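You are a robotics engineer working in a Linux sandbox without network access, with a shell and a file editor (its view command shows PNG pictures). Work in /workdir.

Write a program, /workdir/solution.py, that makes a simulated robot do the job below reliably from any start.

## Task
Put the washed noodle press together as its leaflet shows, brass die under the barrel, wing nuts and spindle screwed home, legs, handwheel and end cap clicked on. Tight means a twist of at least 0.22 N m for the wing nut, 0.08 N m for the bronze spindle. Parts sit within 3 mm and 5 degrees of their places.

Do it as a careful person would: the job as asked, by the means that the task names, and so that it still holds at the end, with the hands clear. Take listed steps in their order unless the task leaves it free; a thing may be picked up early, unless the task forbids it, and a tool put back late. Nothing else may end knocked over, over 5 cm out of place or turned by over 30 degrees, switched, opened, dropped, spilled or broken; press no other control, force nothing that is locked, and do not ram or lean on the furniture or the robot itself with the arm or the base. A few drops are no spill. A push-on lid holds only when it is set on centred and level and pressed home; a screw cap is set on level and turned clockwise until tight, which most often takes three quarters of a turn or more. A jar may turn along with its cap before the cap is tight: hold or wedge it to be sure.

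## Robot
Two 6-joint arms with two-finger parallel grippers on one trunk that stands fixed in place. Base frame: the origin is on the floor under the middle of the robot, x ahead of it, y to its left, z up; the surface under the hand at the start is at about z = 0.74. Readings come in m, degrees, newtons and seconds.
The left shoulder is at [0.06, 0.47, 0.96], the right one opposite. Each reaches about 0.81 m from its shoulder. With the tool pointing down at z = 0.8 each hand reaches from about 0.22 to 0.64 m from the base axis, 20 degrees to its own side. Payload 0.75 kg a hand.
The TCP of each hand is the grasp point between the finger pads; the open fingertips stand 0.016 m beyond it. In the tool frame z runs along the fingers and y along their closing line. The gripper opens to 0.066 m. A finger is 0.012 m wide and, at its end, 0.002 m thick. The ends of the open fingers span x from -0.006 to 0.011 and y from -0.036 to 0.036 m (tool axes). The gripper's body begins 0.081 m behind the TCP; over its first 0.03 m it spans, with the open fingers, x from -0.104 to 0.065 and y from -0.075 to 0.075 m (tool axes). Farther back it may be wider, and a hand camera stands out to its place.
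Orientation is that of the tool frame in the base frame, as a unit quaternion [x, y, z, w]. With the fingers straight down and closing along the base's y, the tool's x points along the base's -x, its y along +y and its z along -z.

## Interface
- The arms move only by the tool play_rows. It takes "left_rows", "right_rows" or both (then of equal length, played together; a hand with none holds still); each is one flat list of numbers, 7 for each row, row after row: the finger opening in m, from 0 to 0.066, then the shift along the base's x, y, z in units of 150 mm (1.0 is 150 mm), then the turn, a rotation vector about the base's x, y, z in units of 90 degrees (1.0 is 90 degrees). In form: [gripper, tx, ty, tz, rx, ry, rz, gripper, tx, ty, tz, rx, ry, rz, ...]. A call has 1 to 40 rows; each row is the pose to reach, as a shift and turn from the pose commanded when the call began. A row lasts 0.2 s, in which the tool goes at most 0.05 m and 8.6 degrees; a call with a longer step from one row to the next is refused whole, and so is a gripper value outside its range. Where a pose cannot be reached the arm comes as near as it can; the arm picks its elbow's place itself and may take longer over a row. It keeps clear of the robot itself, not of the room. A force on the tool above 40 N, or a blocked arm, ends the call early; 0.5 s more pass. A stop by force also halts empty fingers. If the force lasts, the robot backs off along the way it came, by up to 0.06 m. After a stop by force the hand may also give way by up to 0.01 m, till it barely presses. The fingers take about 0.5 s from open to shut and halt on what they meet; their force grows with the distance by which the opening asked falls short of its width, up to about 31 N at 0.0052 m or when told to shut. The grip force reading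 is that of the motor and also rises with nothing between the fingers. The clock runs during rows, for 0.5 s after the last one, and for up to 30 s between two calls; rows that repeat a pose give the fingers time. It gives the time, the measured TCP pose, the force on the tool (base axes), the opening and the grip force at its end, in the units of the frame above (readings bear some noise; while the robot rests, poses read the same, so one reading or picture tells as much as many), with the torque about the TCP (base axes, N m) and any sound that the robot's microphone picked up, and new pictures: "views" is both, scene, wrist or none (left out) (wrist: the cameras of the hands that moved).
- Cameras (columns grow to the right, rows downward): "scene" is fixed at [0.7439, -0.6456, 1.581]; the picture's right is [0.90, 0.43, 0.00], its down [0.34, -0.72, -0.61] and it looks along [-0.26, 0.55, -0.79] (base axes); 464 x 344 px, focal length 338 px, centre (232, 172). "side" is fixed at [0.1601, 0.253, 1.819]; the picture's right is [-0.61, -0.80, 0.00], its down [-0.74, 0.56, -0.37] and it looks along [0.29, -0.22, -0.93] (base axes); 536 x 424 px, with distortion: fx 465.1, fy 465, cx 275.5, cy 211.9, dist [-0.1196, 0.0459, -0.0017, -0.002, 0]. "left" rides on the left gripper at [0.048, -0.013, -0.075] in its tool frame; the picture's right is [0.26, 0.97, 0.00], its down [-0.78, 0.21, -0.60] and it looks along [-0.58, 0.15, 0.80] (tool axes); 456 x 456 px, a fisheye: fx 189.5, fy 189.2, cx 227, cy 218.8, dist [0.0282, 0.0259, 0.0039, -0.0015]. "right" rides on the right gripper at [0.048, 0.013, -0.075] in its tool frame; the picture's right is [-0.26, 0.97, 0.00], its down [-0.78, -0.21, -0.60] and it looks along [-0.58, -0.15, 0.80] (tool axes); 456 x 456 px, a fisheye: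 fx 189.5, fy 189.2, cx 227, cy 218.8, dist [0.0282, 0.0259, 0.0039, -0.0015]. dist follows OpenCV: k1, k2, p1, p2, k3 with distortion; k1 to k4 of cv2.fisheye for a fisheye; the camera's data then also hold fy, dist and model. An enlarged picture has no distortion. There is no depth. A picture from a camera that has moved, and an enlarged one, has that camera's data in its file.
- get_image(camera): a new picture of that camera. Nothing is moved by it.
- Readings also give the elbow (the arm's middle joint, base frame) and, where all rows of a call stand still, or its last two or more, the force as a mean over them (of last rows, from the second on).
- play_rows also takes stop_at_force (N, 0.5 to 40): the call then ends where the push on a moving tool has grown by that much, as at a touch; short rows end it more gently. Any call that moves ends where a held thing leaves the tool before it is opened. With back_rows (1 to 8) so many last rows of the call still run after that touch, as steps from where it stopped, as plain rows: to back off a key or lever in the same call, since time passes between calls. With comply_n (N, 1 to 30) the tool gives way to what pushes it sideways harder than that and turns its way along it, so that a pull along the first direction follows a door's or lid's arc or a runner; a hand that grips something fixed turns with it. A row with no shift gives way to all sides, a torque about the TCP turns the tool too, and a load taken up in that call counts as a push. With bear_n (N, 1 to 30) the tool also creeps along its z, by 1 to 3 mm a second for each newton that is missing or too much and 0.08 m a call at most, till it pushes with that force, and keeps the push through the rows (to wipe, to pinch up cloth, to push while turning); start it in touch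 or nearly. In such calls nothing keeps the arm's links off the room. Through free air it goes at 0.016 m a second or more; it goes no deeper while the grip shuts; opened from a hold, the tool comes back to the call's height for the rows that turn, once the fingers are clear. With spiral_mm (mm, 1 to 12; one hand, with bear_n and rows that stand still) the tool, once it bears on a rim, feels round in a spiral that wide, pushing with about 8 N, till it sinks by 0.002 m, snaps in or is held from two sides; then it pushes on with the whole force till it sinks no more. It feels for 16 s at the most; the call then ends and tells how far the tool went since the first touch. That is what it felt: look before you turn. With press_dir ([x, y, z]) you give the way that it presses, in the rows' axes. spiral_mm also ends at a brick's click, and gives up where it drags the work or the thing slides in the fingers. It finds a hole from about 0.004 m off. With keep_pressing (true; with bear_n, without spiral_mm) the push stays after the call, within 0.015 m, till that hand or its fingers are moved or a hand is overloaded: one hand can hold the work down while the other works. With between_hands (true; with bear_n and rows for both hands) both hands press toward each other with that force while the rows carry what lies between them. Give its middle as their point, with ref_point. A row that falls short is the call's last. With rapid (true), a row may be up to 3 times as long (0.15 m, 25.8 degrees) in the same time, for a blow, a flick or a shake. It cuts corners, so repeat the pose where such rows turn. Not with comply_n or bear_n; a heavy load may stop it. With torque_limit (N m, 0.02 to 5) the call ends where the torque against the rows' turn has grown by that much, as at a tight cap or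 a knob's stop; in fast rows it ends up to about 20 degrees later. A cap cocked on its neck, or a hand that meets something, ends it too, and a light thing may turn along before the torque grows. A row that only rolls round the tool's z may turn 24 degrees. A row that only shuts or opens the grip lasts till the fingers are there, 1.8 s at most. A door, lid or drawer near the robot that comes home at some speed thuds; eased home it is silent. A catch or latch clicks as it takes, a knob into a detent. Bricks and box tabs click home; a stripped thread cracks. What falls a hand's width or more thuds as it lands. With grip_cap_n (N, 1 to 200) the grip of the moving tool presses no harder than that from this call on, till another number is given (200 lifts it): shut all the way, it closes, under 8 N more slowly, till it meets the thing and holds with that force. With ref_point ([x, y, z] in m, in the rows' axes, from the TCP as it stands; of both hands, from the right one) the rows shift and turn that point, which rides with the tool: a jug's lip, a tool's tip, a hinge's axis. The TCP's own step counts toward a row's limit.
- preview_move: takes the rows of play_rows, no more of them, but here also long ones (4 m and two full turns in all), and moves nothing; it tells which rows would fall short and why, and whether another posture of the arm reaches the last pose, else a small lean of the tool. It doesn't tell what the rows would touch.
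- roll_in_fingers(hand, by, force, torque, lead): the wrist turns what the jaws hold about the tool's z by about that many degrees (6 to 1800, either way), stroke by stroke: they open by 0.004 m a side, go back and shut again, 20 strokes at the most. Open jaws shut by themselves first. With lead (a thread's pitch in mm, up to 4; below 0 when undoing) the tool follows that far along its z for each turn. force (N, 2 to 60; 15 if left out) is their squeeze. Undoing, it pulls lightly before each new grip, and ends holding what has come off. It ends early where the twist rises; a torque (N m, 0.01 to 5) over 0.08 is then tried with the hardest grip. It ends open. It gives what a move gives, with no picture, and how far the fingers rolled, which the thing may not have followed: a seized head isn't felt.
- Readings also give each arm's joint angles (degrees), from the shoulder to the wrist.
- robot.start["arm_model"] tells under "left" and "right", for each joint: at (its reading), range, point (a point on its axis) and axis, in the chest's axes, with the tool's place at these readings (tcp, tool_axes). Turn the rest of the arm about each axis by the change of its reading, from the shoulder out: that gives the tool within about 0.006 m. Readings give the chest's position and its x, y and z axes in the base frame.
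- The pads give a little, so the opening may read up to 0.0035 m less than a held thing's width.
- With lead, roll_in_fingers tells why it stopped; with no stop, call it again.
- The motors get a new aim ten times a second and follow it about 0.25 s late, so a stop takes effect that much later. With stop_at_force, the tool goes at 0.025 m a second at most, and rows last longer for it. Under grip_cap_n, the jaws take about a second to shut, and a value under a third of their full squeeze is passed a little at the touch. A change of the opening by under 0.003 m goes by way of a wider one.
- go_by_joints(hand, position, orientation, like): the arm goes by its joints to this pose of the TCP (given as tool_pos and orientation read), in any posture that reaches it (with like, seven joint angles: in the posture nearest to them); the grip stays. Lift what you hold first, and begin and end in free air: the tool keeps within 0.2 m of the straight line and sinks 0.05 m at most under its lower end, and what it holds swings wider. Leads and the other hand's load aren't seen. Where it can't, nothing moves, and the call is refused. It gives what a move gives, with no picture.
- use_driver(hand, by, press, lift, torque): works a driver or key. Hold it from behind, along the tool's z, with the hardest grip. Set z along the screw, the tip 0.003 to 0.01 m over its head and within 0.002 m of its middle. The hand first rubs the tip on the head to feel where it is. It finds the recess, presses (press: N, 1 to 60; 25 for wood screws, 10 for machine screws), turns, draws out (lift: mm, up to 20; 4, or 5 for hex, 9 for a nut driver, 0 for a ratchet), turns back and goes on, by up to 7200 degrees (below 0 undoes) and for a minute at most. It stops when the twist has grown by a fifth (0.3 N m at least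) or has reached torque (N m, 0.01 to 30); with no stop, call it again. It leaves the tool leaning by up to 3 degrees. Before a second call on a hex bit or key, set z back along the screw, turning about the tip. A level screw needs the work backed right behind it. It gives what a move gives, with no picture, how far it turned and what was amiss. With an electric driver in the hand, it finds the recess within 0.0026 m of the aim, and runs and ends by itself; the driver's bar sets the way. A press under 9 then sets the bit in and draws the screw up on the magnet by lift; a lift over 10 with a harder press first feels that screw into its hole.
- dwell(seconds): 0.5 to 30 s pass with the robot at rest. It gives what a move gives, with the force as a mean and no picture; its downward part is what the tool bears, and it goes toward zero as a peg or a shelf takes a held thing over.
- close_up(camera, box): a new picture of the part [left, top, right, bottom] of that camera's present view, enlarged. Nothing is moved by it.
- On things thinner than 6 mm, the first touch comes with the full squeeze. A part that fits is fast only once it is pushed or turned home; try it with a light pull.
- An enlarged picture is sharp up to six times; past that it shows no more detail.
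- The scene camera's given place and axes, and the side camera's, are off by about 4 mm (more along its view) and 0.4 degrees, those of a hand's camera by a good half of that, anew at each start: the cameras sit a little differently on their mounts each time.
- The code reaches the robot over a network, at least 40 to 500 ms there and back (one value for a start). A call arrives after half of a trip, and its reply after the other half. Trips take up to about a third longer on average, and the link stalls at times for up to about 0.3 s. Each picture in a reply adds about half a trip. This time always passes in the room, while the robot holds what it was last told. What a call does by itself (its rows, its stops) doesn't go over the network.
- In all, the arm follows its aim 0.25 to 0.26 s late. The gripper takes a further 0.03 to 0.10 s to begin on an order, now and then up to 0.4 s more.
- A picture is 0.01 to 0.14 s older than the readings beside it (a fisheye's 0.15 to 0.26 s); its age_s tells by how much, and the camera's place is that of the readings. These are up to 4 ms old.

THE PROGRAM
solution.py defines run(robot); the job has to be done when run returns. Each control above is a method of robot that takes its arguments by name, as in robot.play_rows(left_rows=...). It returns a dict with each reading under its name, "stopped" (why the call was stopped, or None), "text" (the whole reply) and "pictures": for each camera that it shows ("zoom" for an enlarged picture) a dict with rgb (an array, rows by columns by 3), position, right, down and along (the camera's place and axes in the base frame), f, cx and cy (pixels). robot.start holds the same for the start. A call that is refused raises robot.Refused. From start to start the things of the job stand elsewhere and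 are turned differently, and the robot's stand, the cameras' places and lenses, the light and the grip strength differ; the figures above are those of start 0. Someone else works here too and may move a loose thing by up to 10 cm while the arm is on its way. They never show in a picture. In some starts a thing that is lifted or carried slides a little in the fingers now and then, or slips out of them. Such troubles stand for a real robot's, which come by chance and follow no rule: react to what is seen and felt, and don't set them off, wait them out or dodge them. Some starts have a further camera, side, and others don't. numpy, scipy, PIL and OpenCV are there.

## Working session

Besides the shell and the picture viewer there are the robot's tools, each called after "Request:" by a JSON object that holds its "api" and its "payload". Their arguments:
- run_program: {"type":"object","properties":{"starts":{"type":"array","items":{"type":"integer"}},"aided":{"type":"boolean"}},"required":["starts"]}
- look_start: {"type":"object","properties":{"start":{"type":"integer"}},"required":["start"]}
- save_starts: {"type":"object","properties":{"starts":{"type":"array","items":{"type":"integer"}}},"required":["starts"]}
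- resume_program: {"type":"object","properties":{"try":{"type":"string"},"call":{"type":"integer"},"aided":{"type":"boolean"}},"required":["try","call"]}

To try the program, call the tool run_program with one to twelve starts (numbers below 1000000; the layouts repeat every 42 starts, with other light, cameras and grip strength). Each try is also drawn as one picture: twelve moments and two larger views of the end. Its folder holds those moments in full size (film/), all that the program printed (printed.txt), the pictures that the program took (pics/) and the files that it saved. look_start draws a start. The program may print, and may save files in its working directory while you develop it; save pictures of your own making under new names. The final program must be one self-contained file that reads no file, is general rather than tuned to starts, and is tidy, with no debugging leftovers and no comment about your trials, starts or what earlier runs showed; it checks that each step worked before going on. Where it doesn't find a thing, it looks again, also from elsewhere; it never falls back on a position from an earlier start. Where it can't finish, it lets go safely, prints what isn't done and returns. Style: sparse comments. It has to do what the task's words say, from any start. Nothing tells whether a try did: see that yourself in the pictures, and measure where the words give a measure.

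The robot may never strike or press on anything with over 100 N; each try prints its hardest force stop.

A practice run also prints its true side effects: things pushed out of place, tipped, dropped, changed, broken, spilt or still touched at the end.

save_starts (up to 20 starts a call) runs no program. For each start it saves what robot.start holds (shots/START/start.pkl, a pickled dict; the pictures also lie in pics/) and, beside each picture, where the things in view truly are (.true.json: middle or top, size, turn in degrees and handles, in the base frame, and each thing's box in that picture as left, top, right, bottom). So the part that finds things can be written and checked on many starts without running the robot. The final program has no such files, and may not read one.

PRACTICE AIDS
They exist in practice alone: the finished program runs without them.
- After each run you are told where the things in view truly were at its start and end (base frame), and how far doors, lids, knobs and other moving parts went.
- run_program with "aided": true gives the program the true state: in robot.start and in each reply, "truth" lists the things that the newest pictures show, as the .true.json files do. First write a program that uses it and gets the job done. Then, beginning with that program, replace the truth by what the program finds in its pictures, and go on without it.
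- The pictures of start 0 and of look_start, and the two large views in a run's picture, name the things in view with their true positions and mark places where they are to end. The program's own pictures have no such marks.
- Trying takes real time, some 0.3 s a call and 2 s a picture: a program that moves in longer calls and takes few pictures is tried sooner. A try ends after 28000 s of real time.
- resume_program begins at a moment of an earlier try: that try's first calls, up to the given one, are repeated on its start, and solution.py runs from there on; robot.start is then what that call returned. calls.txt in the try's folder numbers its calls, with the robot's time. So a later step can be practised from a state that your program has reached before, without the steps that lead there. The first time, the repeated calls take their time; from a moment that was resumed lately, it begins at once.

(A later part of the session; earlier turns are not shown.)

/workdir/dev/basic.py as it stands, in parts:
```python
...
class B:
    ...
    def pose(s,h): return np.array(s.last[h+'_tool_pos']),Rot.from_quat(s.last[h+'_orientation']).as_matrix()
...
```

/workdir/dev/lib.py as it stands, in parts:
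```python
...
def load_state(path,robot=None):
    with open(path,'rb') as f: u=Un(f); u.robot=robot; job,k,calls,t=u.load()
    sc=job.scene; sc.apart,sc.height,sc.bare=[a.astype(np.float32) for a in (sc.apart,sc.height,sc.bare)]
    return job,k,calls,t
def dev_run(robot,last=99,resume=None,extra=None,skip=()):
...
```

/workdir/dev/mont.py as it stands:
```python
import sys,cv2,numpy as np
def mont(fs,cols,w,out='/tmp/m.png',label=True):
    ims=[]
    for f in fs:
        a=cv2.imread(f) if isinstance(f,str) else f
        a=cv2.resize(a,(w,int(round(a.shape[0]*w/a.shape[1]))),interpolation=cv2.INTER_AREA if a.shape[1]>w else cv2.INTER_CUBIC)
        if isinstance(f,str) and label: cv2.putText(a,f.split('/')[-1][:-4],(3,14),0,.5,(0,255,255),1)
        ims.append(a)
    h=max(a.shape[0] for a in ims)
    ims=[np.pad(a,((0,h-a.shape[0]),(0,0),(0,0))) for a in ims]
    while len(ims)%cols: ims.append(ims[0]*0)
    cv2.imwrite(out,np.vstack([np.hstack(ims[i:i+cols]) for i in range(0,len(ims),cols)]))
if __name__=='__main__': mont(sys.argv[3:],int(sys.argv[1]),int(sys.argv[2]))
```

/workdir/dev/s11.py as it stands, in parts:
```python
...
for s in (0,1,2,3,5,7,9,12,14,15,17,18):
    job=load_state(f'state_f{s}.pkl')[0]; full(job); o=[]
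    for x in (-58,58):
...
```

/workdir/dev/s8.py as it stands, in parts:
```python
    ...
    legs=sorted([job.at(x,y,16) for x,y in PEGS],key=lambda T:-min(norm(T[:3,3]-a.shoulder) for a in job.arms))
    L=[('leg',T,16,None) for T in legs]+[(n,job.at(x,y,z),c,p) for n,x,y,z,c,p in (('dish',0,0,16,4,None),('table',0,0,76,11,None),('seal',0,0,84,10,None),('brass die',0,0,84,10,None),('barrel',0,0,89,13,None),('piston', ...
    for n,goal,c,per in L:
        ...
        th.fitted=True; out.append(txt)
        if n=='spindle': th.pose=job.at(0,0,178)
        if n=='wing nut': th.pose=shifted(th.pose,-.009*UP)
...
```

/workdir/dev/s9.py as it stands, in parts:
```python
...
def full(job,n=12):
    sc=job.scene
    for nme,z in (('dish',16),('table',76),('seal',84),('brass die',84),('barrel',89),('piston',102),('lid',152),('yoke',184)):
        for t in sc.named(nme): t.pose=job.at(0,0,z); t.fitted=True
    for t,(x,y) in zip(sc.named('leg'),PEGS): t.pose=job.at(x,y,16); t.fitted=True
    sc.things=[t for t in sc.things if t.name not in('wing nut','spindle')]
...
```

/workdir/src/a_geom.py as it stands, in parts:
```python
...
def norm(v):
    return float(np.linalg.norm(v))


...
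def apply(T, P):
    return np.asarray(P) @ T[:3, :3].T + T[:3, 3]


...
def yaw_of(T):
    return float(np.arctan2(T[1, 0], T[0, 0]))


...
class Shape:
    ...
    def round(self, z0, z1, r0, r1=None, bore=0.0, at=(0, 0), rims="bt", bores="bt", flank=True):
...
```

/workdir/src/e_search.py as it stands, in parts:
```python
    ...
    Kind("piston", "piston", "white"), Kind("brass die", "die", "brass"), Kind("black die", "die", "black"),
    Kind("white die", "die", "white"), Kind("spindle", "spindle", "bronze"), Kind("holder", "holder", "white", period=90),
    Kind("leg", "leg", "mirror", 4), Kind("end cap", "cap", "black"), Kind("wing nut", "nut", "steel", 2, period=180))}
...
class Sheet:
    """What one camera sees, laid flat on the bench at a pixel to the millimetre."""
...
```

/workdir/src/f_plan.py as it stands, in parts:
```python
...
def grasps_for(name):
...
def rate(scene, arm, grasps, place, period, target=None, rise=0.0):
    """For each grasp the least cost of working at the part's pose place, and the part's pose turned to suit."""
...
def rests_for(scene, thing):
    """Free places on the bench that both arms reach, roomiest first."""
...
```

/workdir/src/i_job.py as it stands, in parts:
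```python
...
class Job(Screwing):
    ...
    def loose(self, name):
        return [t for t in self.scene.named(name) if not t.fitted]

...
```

```bash
cd /workdir; ls runs/014_start7/ runs/014_start7/pics | head -40; tail -5 runs/014_start7/log.txt | cut -c1-150; grep -E 'STEP|sight' runs/014_start7/log.txt; grep -E 'STEP|sight' runs/015_start0/log.txt | tail -12;  grep -E 'STEP|sight' runs/014_start0/log.txt | tail -12; grep -E 'STEP|sight' runs/013_start0/log.txt | tail -12
```

```text
runs/014_start7/:
calls.txt
dbg
film
film.png
log.txt
pics
printed.txt
solution.py
state_0.pkl
state_1.pkl
state_2.pkl
state_3.pkl
state_4.pkl

runs/014_start7/pics:
000_left.json
000_left.png
000_right.json
000_right.png
000_scene.json
000_scene.png
000_side.json
000_side.png
007_zoom.json
007_zoom.png
008_zoom.json
008_zoom.png
009_zoom.json
009_zoom.png
010_zoom.json
010_zoom.png
011_zoom.json
011_zoom.png
012_zoom.json
012_zoom.png
013_zoom.json
013_zoom.png
014_zoom.json
014_zoom.png
    tool = self.sight(arm, thing, 4)
  File "/workdir/src/g_work.py", line 231, in sight
    raise Gone(f"the {thing.name} is not where it was")
lib.Gone: the dish is not where it was

36 69s === STEP 0 leg
40 82s sight leg 0.55 170 0.88 [-3.0 1.2 1.2 -0.6 0.7 -0.1]
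43 86s sight leg 0.63 158 0.80 [1.1 -1.0 0.2 -0.5 -0.0 -0.1]
74 131s === STEP 1 leg
77 142s sight leg 0.66 173 0.89 [-1.1 -1.5 0.2 -0.4 -0.2 -0.0]
80 146s sight leg 0.65 170 0.92 [-0.4 -0.1 -0.1 -0.1 0.0 -0.0]
108 187s === STEP 2 leg
111 197s sight leg 0.55 173 0.82 [-1.2 0.7 0.8 0.3 0.0 -0.0]
114 201s sight leg 0.58 168 0.54 [0.2 -0.3 -0.0 -0.2 0.1 -0.0]
147 244s === STEP 3 leg
150 251s sight leg 0.55 177 0.53 [-0.8 -0.3 1.2 0.1 -0.3 0.0]
153 255s sight leg 0.57 171 0.77 [-0.1 0.0 -0.3 0.1 -0.0 -0.0]
175 286s === STEP 4 dish
178 294s sight dish 0.08 163 0.03 [6.0 -2.0 0.4 -0.1 -0.1 0.0]
    DEV.note('=== STEP',k,name); step()
    tool = self.sight(arm, thing, 4)
  File "/workdir/src/g_work.py", line 231, in sight
211 398s sight dish 0.77 156 0.75 [0.6 0.0 0.7 0.0 0.0 -0.0]
235 435s === STEP 5 table
238 447s sight table 0.73 260 0.73 [3.1 0.2 3.0 -0.1 -0.6 -0.3]
241 451s sight table 0.72 260 0.54 [-1.2 0.2 0.4 -0.1 -0.0 -0.4]
277 505s === STEP 6 seal
281 520s sight seal 0.76 184 0.57 [2.0 -0.4 -0.0 0.5 -0.7 0.0]
284 526s sight seal 0.74 175 0.15 [-0.7 0.5 -0.2 -0.0 -0.5 0.0]
314 578s === STEP 7 brass die
317 588s sight brass die 0.05 82 0.00 [-1.9 5.2 -1.8 0.2 0.0 -0.0]
    DEV.note('=== STEP',k,name); step()
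    tool = self.sight(arm, thing, 4)
  File "/workdir/src/g_work.py", line 219, in sight
328 665s sight barrel 0.64 194 0.65 [-0.8 -1.2 -1.9 0.9 0.2 0.0]
331 671s sight barrel 0.71 194 0.54 [0.4 -0.6 1.7 -0.1 0.1 -0.0]
353 708s === STEP 9 piston
357 726s sight piston 0.77 165 0.59 [-0.6 -0.0 1.4 0.7 0.4 0.1]
360 731s sight piston 0.79 165 0.50 [0.1 -0.0 0.2 0.3 0.1 0.0]
382 768s === STEP 10 lid
385 777s sight lid 0.70 172 0.36 [1.3 -0.8 -0.5 -0.5 -0.3 -0.0]
388 782s sight lid 0.67 168 0.00 [-0.2 0.2 0.0 -0.0 -0.0 -0.0]
419 859s === STEP 11 yoke
422 880s sight yoke 0.72 196 0.08 [-0.3 -1.3 1.0 -0.1 0.1 0.1]
425 884s sight yoke 0.75 195 0.04 [-0.0 0.4 0.3 0.3 0.0 0.1]
    DEV.note('=== STEP',k,name); step()
38 80s === STEP 0 leg
42 94s sight leg 0.58 171 0.78 [4.9 1.1 4.5 1.0 -0.7 -0.3]
45 99s sight leg 0.64 129 0.73 [-0.9 -0.9 -0.0 -0.7 -0.3 0.0]
    DEV.note('=== STEP',k,name); step()
```

```bash
cd /workdir; ls runs/014_start7/film runs/015_start0/film; grep -c . runs/014_start7/calls.txt; grep -E 'brass|STEP [67]' runs/015_start0/log.txt runs/014_start0/log.txt| cut -c1-140; python3 dev/mont.py 4 400 runs/014_start7/film/*.*
```

```text
runs/014_start7/film:
00_0s.png
01_35s.png
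02_46s.png
03_69s.png
04_86s.png
05_108s.png
06_121s.png
07_149s.png
08_180s.png
09_218s.png
10_250s.png
11_295s.png

runs/015_start0/film:
00_0s.png
01_42s.png
02_67s.png
03_89s.png
04_118s.png
05_155s.png
06_197s.png
07_252s.png
08_327s.png
09_384s.png
10_478s.png
11_589s.png
178
runs/015_start0/log.txt:19 13s found brass die 0.97 [0.330 0.027] 0.00
runs/015_start0/log.txt:277 505s === STEP 6 seal
runs/015_start0/log.txt:314 578s === STEP 7 brass die
runs/015_start0/log.txt:314 578s PLAN brass die left 10.50 False tilt 45.00 [0.533 0.013]
runs/015_start0/log.txt:317 588s sight brass die 0.05 82 0.00 [-1.9 5.2 -1.8 0.2 0.0 -0.0]
runs/015_start0/log.txt:lib.Gone: the brass die is not where it was
runs/014_start0/log.txt:19 13s found brass die 0.97 [0.330 0.027] 0.00
runs/014_start0/log.txt:259 502s === STEP 6 seal
runs/014_start0/log.txt:292 583s === STEP 7 brass die
runs/014_start0/log.txt:292 583s PLAN brass die left 10.49 False tilt 45.00 [0.533 0.013]
runs/014_start0/log.txt:295 595s sight brass die 0.75 82 0.71 [-0.7 -3.0 -0.4 -0.5 0.1 -0.0]
runs/014_start0/log.txt:298 600s sight brass die 0.74 75 0.48 [0.1 0.4 0.5 0.1 0.1 0.0]
runs/014_start0/log.txt:325 656s inspect brass die 0.70 47 [0.4 0.1 -0.7 1.3 0.2 -0.0]
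```

View /tmp/m.png

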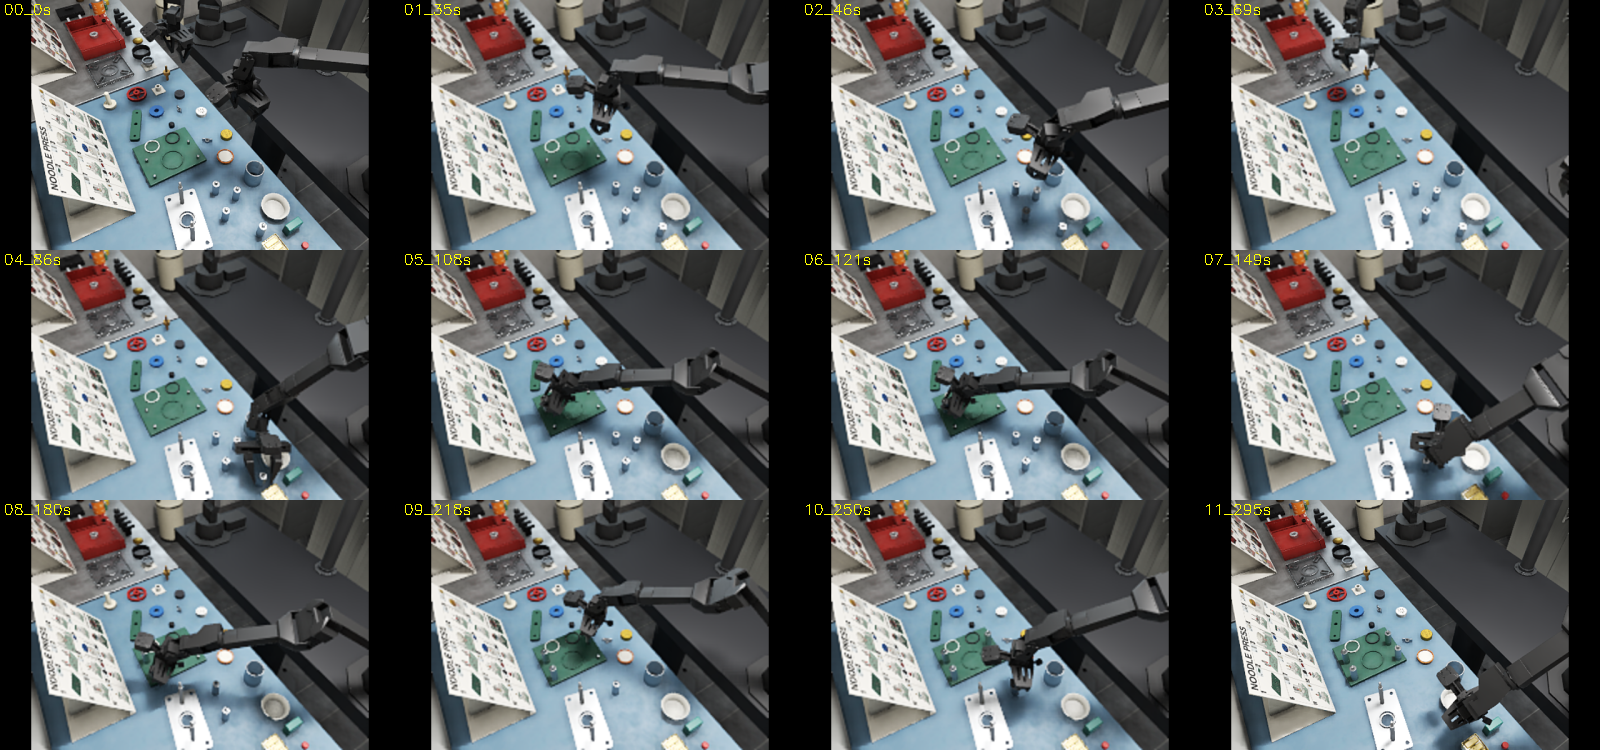

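```bash
cd /workdir/dev; export OMP_NUM_THREADS=1; sed -i "s/('handwheel',0,0,226,29,None),('end cap',0,0,243,12,None)/('handwheel',0,0,230,29,None),('end cap',0,0,247,12,None)/; s/job.at(0,0,178)/job.at(0,0,182)/" s8.py; (python3 s8.py 0,1,2,3,5,7 > /tmp/a.txt &  python3 s8.py 9,12,14,15,17,18 > /tmp/b.txt; wait); cat /tmp/a.txt /tmp/b.txt; cat s7.py; ls ../shots
```

```text
0 (13s) [0.66, 0.68] 6 leg:l10/18>r50/9 leg:l40/5 leg:l30/3 leg:l15/2 dish:l27/4 table:l45/15 seal:l45/15 brass:l45/10 barre:l40/11 pisto:r50/8 lid:r45/9 yoke:r50/20 wing :r55/12 wing :r35/7 spind:r45/5 handw:r50/8 end c:r50/11 black:r30/8 white:r35/10
1 (13s) [0.63, 0.69] 8 leg:l45/9 leg:l30/4 leg:l20/3 leg:l10/2 dish:l21/4 table:l50/13 seal:l45/13 brass:l45/9 barre:l30/8 pisto:r55/8 lid:r50/9 yoke:r50/16 wing :r55/16 wing :r35/9 spind:r50/5 handw:r50/8 end c:r50/12 black:r30/8 white:r40/10
2 (24s) [0.67, 0.7] -94 leg:l10/12>r35/3 leg:l30/4 leg:l40/5 leg:l15/2 dish:l27/4 table:l0/26>l50/10 seal:l45/12 brass:l45/9 barre:l65/11 pisto:l50/7 lid:r50/11 yoke:r55/22 wing :r40/10 wing :r55/21 spind:r50/6 handw:r55/9 end c:l45/11 black:l25/8 white:l25/7
3 (15s) [0.66, 0.68] -88 leg:l5/11>r30/3 leg:l25/4 leg:l40/7 leg:l15/2 dish:l27/4 table:l45/16 seal:r45/14 brass:l45/11 barre:l35/10 pisto:r45/6 lid:r45/9 yoke:r50/20 wing :r35/7 wing :r45/16 spind:l40/4 handw:r45/8 end c:r45/12 black:l25/8 white:r25/9
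5 (51s) [0.62, 0.72] -14 leg:l45/7 leg:l35/5 leg:l10/2 leg:l10/2 dish:l21/4 table:l0/28>l50/11 seal:l45/14 brass:l45/11 barre:l30/7 pisto:l45/6 lid:l30/5 yoke:r35/42>l30/7 wing :r0/22>l45/8 wing :r40/17 spind:r55/7 handw:r55/12 end c:r55/17 black:r30/8 white:r35/9
7 (36s) [0.64, 0.67] -2 leg:l50/10 leg:l35/5 leg:l20/3 leg:l10/2 dish:l24/4 table:l0/28>l50/10 seal:l45/12 brass:l45/10 barre:l30/8 pisto:r45/6 lid:r45/9 yoke:r50/17 wing :l40/19 wing :r35/7 spind:r45/5 handw:r45/7 end c:r45/10 black:r25/9 white:r25/8
9 (29s) [0.74, 0.63] -180 leg:l15/18>r45/8 leg:l15/13>r35/4 leg:l35/4 leg:r35/5 dish:l39/23>r24/4 table:XXXX(63,63) seal:r45/13 brass:r35/17 barre:r35/9 pisto:r40/5 lid:r30/6 yoke:r35/18 wing :r20/7 wing :r40/12 spindle none handw:r40/6 end c:r35/9 black die none white:r10/19>l30/8
12 (9s) [0.66, 0.66] -96 leg:l25/7 leg:r45/6 leg:l15/2 leg:l40/5 dish:l27/4 table:l45/14 seal:l45/14 brass:l45/9 barre:l40/11 pisto:r45/6 lid:r45/8 yoke:r45/13 wing :r30/7 wing :r50/11 spind:r45/5 handw:r45/7 end c:r45/10 black:l25/7 white:l30/8
14 (22s) [0.74, 0.72] -97 leg:l45/18 leg:l10/13>r40/4 leg:l35/4 leg:r40/5 dish:l48/11 table:XXXX(61,72) seal:r55/33 brass:l55/21 barre:r50/17 pisto:r60/10 lid:r50/14 yoke:XXXX(64,72) wing :r40/12 wing :r50/36>l50/10 spind:r55/7 handw:r55/10 end c:r55/15 black:l30/8 white:r30/8
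15 (25s) [0.57, 0.73] -94 leg:l25/4 leg:l15/3 leg:l5/3 leg:r5/11>l10/2 dish:l20/4 table:l0/8 seal:l5/10 brass:l5/7 barre:l10/5 pisto:l50/9 lid:r55/14 yoke:r55/28 wing :l25/7 wing :l20/5 spind:r55/8 handw:r55/13 end c:r55/27 black:l35/10 white:l25/8
17 (23s) [0.66, 0.65] -90 leg:l25/3 leg:l10/12>r25/3 leg:l10/3 leg:l40/6 dish:l27/4 table:l45/18 seal:r45/13 brass:r45/10 barre:l35/10 pisto:r45/6 lid:r40/8 yoke:r45/18 wing :r30/7 wing :r50/9 spind:r40/5 handw:r45/7 end c:r45/10 black:r25/7 white:XXXX(69,57)
18 (22s) [0.61, 0.66] -5 leg:l40/5 leg:l30/4 leg:l15/2 leg:l10/2 dish:l21/4 table:l10/61>l50/10 seal:l45/12 brass:r45/10 barre:l30/7 pisto:r40/5 lid:r40/8 yoke:r50/16 wing :r45/9 wing :r35/8 spind:r40/4 handw:r40/7 end c:r40/11 black:r25/8 white:r25/8
from s3 import truth_bodies
from lib import *
class FR:
    Refused=KeyError
def fake(s):
    D=pickle.load(open(f'/workdir/runs/012_start{s}/survey.pkl','rb')); r=FR(); r.start=D['start']; job=Job(r)
    groups={c:[View(p) for p in ps[1:]] for c,ps in D['fixed'].items()}
    q={a.hand:a.joints(frame([.2,sg*.66,1.06],tool_turn(sg*.93,0))) for a,sg in zip(job.arms,(1,-1))}
    for vs in groups.values():
        for v in vs: v.blockers=[b for a in job.arms for b in arm_bodies(a.shoulder,q[a.hand])]
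    assert job.find_base(groups); miss=job.find_all(list(groups.values()),.64)
    print(s,'missing',miss,{h:round(np.arctan2(*(T[:2,3]-SH[h][:2])[::-1])/DEG) for h,T in job.parks.items()},end=' ')
    for w in D['wrist']:
        job.link.last.update(w['last']); arm=job.arms[w['h']=='right']; tool=arm.true_of(arm.read); v=View(w['pics'][0]); v.pose=tool@arm.mount; v.blockers=hand_bodies(tool,arm.width,.0015)
        T=job.locate(arm,[v],tool,job.scene.things); print('X' if T is None else f'{norm(gap(tool,T)[:3])/MM:.0f}/{norm(gap(tool,T)[3:])/DEG:.1f}',end=' ')
    print(); job.link.robot=r; save_state(job,f'f{s}')
if __name__=='__main__':
    os.makedirs('/workdir/dev/fake',exist_ok=True); os.chdir('/workdir/dev/fake')
    for s in sys.argv[1].split(','): fake(int(s))
0
1
10
11
12
13
14
15
16
17
18
19
2
3
4
5
6
7
8
9
```

```bash
cd /workdir/dev; export OMP_NUM_THREADS=1; cat > s12.py <<'E'
from lib import *
os.chdir('/workdir/dev/fake')
def topdown(job,name):
    sc=job.scene; im=np.full(Sheet.SIZE+(3,),255,np.uint8); im[sc.apart==0]=(180,180,255); im[(sc.apart==0)&(sc.height>.06)]=(120,120,255); im[(sc.bare==0)&(sc.apart>0)]=(225,225,225)
    for t in sc.things:
        P=(apply(t.pose,t.shape.points)[:,:2]-Sheet.CORNER)/MM
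        for x,y in P.astype(int): im[np.clip(x,0,719),np.clip(y,0,1239)]=0; im[np.clip(x+1,0,719),np.clip(y,0,1239)]=0
    im=np.ascontiguousarray(im[::-1,::-1][:660,100:1150])
    cv2.putText(im,name,(5,25),0,.9,(0,0,0),2); cv2.imwrite(f'/tmp/td_{name}.png',im)
if __name__=='__main__':
  for s,n,z,c in ((9,'table',76,11),(14,'table',76,11),(14,'yoke',184,26),(17,'white die',16,5),(18,'table',76,11),(5,'yoke',184,26)):
    job=load_state(f'state_f{s}.pkl')[0]; sc=job.scene; topdown(job,str(s)); th=job.loose(n)[0]
    if n!='table': sc.things=[t for t in sc.things if t.name not in('leg','dish','table','seal','barrel','piston','lid','brass die')]
    else: sc.things=[t for t in sc.things if t.name not in('leg','dish')]
    G=grasps_for(n); goal=job.at(0,0,z) if 'die' not in n else job.at(40,-85,z)
    print(s,n,th.pose[:2,3],round(yaw_of(th.pose)/DEG),'goal',goal[:2,3],round(yaw_of(goal)/DEG))
    tk=[rate(sc,a,G,th.pose,th.kind.period,th,.03)[0] for a in job.arms]; sc.things.remove(th)
    pt=[rate(sc,a,G,goal,th.kind.period,None,c*MM+HOVER)[0] for a in job.arms]
    for a,t,p in zip(job.arms,tk,pt):
        o=th.pose[:2,3]-a.shoulder[:2]; g=goal[:2,3]-a.shoulder[:2]
        print('  ',a.hand,'dist',round(norm(o),2),'az',round(np.arctan2(o[1],o[0])/DEG),'take',np.isfinite(t).sum(),round(t.min(),1),'| dist',round(norm(g),2),'az',round(np.arctan2(g[1],g[0])/DEG),'put',np.isfinite(p).sum(),round(p.min(),1),'both',round((t+p).min(),1))
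    print('   rests',len(rests_for(sc,th)))
E
python3 s12.py; python3 mont.py 2 800 /tmp/td_9.png /tmp/td_14.png /tmp/td_17.png /tmp/td_18.png
```

```text
9 table [0.62 0.2 ] 69 goal [ 0.56 -0.08] -180
   left dist 0.63 az -26 take 1 21.0 | dist 0.74 az -48 put 15 4.2 both inf
   right dist 0.87 az 50 take 0 inf | dist 0.63 az 38 put 137 1.0 both inf
   rests 4
14 table [0.62 0.23] 69 goal [ 0.62 -0.02] -97
   left dist 0.61 az -23 take 1 30.2 | dist 0.74 az -41 put 20 3.6 both inf
   right dist 0.9 az 51 take 0 inf | dist 0.72 az 39 put 38 1.9 both inf
   rests 3
14 yoke [ 0.65 -0.24] 89 goal [ 0.62 -0.02] -97
   left dist 0.92 az -50 take 0 inf | dist 0.74 az -41 put 0 inf both inf
   right dist 0.64 az 22 take 20 9.5 | dist 0.72 az 39 put 2 8.0 both inf
   rests 17
17 white die [ 0.63 -0.08] 0 goal [ 0.44 -0.05] -90
   left dist 0.8 az -44 take 0 inf | dist 0.64 az -54 put 13 4.9 both inf
   right dist 0.69 az 34 take 4 5.2 | dist 0.57 az 48 put 18 4.5 both 11.3
   rests 10
18 table [0.66 0.33] 177 goal [0.48 0.03] -5
   left dist 0.62 az -14 take 1 21.8 | dist 0.61 az -46 put 192 0.9 both inf
   right dist 1.0 az 53 take 0 inf | dist 0.66 az 50 put 99 1.0 both inf
   rests 7
5 yoke [ 0.62 -0.17] 120 goal [0.54 0.08] -14
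   left dist 0.85 az -49 take 0 inf | dist 0.62 az -40 put 31 1.2 both inf
   right dist 0.63 az 28 take 7 23.2 | dist 0.72 az 49 put 0 inf both inf
   rests 37
```

View /tmp/m.png

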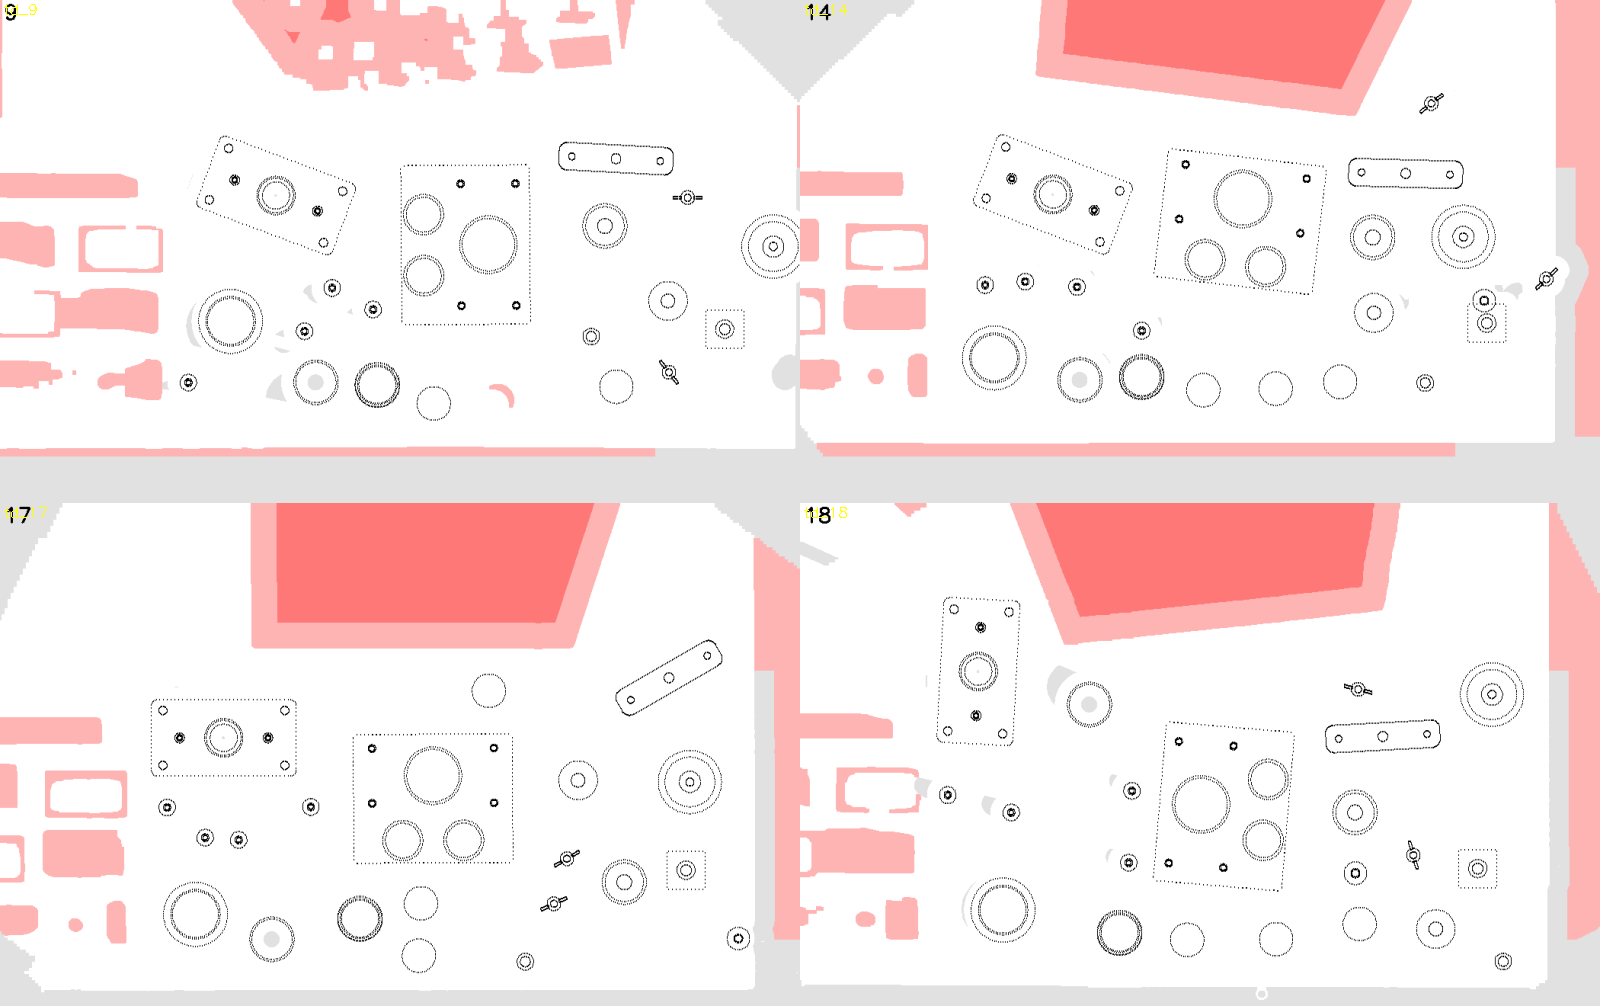

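```bash
cd /workdir; for f in runs/01[3-6]*/log.txt; do awk -v f=$f '/PLAN/{n=$4} / load /{printf "%s:%s ", n, $4} END{print ""}' $f; done; grep -A22 'STEP 5' runs/015_start3/log.txt | cut -c1-150; python3 -c "
import json,glob
for s in range(20):
    d=json.load(open(glob.glob(f'shots/{s}/pics/*scene.true.json')[0])); d=d if isinstance(d,list) else d.get('things',d)
    o={t['name']:t for t in d} if isinstance(d,list) else d
    print(s,[(k,[round(x,2) for x in o[k].get('middle',o[k].get('top'))[:2]],round(o[k].get('turn',0))) for k in ('green press base','press table','green yoke') if k in o])
" 2>&1 | tail -22
```

```text
yoke:3.21 
234 410s === STEP 5 table
234 410s PLAN table left 14.96 False tilt 50.00 [0.536 0.003]
238 426s sight table 0.71 260 0.72 [-3.4 -3.4 0.3 -0.4 0.2 0.0]
241 430s sight table 0.67 260 0.61 [0.1 0.2 0.2 0.0 -0.1 -0.1]
242 432s at grasp [0.8 -0.7 1.5 -0.3 0.0 -0.1]
243 434s width 50.80 20.20
246 438s feel 0.69 260 [0.4 0.4 -0.8 -0.1 -0.8 -0.2]
250 447s feel 0.70 260 [-0.1 0.0 0.6 0.1 -1.3 0.0]
250 447s locate 0.58 527 [0.6 -1.0 -1.6 0.4 0.0 0.5]
250 447s host 0.54 176 [0.1 0.3 -0.4]
250 447s hover [0.8 -2.6 -12.5 -0.9 0.2 -1.1]
254 451s feel 0.69 260 [0.0 -0.1 0.4 0.1 -0.9 -0.2]
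254 451s locate 0.57 498 [-0.2 -0.2 0.2 0.2 -0.0 0.1]
254 451s host 0.52 180 [0.1 0.3 -0.3]
254 451s hover [1.8 -0.7 -10.2 -0.2 0.1 -0.1]
255 454s above [-1.5 0.8 11.9 -0.0 0.6 0.1]
256 455s above [-1.3 -0.1 6.4 0.1 0.6 0.1]
257 457s above [-1.3 0.2 4.4 -0.0 0.8 -0.0]
258 459s lowered -1.50 [-1.0 -0.0 0.5 0.0 0.2 -0.1]
259 460s pressed 6 [-5.8, 8.6, 7.2]
260 462s clicked False [-1.1 0.1 0.4 0.0 0.4 -0.1]
260 462s inside True
263 463s feel 0.70 260 [-0.0 0.1 0.4 -0.3 -0.6 -0.1]
Traceback (most recent call last):
  File "<string>", line 6, in <module>
    print(s,[(k,[round(x,2) for x in o[k].get('middle',o[k].get('top'))[:2]],round(o[k].get('turn',0))) for k in ('green press base','press table','green yoke') if k in o])
                                     ~~~~~~~~~~~~~~~~~~~~~~~~~~~~~~~~~~^^^^
TypeError: 'NoneType' object is not subscriptable
```

```bash
cd /workdir; head -c 700 shots/0/pics/*scene.true.json; echo; sed -n 1,31p dev/s3.py | head -20; grep -h ' load ' runs/02*/log.txt runs/01[6-9]*/log.txt | head -20
```

```text
{"time_s": 0.0, "things": [{"name": "green press base", "centre": [0.539, -0.014, 0.756], "size": [0.21, 0.17, 0.032], "yaw": 6.0, "tilt": 0, "foot_top_z": [0.74, 0.772], "box": [217, 138, 296, 197]}, {"name": "white catch dish", "centre": [0.345, 0.292, 0.754], "size": [0.084, 0.082, 0.029], "yaw": -90.0, "tilt": 0, "foot_top_z": [0.74, 0.769], "box": [231, 81, 253, 99]}, {"name": "press table", "centre": [0.584, 0.266, 0.807], "size": [0.19, 0.1, 0.134], "yaw": -90.0, "tilt": 0, "foot_top_z": [0.74, 0.874], "box": [278, 76, 320, 138]}, {"name": "brass die", "centre": [0.332, 0.028, 0.749], "size": [0.044, 0.044, 0.018], "yaw": -100.0, "tilt": 0, "foot_top_z": [0.74, 0.758], "box": [199, 13
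from lib import *
KIND={'green press base':'base','white catch dish':'dish','press table':'table','brass die':'die','black die':'die','white die':'die','orange seal':'seal','steel barrel':'barrel','cream piston':'piston','blue barrel lid':'lid','green yoke':'yoke','steel leg':'leg','wing nut':'nut'}
def truth_bodies(tr):
    out=[]
    for t in tr:
        k=KIND[t['name']]; z=.75 if k=='seal' else .74
        out.append((t['name'],k,flat(t['centre'][0],t['centre'][1],z,t['yaw']*DEG)))
    return out
def probes(shape,n=40):
    P=np.random.default_rng(0).uniform(shape.low,shape.high,(6000,3)); d=shape.distance(P)
    return P[d<max(d.min()*.5,-2*MM)][:n]
def tones(rgb,bench):
    f=np.log((rgb+12.)/(bench+12.)); return np.stack([f.mean(-1),f[...,0]-f[...,1],f[...,2]-f[...,1]],-1)
def bench_colour(v):
    P=np.stack(np.meshgrid(np.arange(.28,.75,.006),np.arange(-.44,.52,.006),[BENCH]),-1).reshape(-1,3); P=P[v.inside(v.project(P))]
    if len(P)<30: return None
    c=v.colours(P); c=c[(c[:,2]>1.12*c[:,0]+4)&(c[:,2]>.9*c[:,1])]
    return np.median(c,0) if len(c)>20 else None
if __name__=='__main__':
  S={}
460 743s load 2.11
491 794s load 0.00
461 744s load 0.32
491 796s load 0.00
461 739s load 1.25
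682 1272s load 0.00
714 1322s load 0.96
424 679s load 3.21
460 739s load 0.00
```

```bash
cd /workdir; python3 -c "
import json,glob
for s in range(20):
    o={}
    for f in glob.glob(f'shots/{s}/pics/*.true.json'):
        o.update({t['name']:t for t in json.load(open(f))['things']})
    print(s,*[f'{k.split()[-1]} {o[k][\"centre\"][0]:.2f} {o[k][\"centre\"][1]:.2f} {o[k][\"yaw\"]:.0f} |' for k in ('green press base','press table','green yoke') if k in o])
"
```

```text
0 base 0.54 -0.01 6 | table 0.58 0.27 -90 | yoke 0.62 -0.21 -82 |
1 base 0.53 0.01 8 | table 0.57 0.25 -83 | yoke 0.56 -0.15 -16 |
2 base 0.52 0.03 -94 | table 0.53 0.29 -95 | yoke 0.60 -0.22 -93 |
3 base 0.51 0.00 -88 | table 0.56 0.26 97 | yoke 0.60 -0.22 -87 |
4 base 0.46 -0.00 -92 | table 0.57 0.27 -111 | yoke 0.62 -0.29 89 |
5 base 0.53 0.04 -14 | table 0.56 0.27 -100 | yoke 0.62 -0.17 -60 |
6 base 0.53 -0.04 11 | table 0.59 0.20 -92 | yoke 0.63 -0.24 -82 |
7 base 0.52 -0.01 -2 | table 0.58 0.23 76 | yoke 0.56 -0.20 -117 |
8 base 0.54 0.03 9 | table 0.57 0.30 -95 | yoke 0.70 -0.17 -76 |
9 base 0.56 -0.05 -179 | table 0.62 0.20 -110 | yoke 0.67 -0.25 -92 |
10 base 0.52 -0.00 -91 | table 0.73 0.29 -4 | yoke 0.52 -0.20 -112 |
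11 base 0.54 0.00 86 | table 0.55 0.27 -86 | yoke 0.58 -0.23 -93 |
12 base 0.50 -0.00 -96 | table 0.60 0.26 -87 | yoke 0.60 -0.22 -90 |
13 base 0.49 -0.06 -90 | table 0.53 0.21 -90 | yoke 0.67 -0.25 -86 |
14 base 0.58 -0.02 -97 | table 0.62 0.23 -111 | yoke 0.65 -0.23 -92 |
15 base 0.47 0.11 -94 | table 0.57 0.36 -91 | yoke 0.61 -0.13 -87 |
16 base 0.49 0.14 -90 | table 0.56 0.38 -94 | yoke 0.60 -0.07 -95 |
17 base 0.49 -0.01 -90 | table 0.57 0.27 -90 | yoke 0.65 -0.32 -61 |
18 base 0.48 -0.00 -5 | table 0.66 0.32 177 | yoke 0.57 -0.21 -86 |
19 base 0.51 0.10 19 | table 0.57 0.35 -90 | yoke 0.63 -0.16 -93 |
```

```bash
cd /workdir; cat > solution.py <<'E'
import sys; sys.path.insert(0,'/workdir/dev')
from lib import *
def run(robot):
    dev_run(robot,last=0)
E
```

```text
(no output)
```

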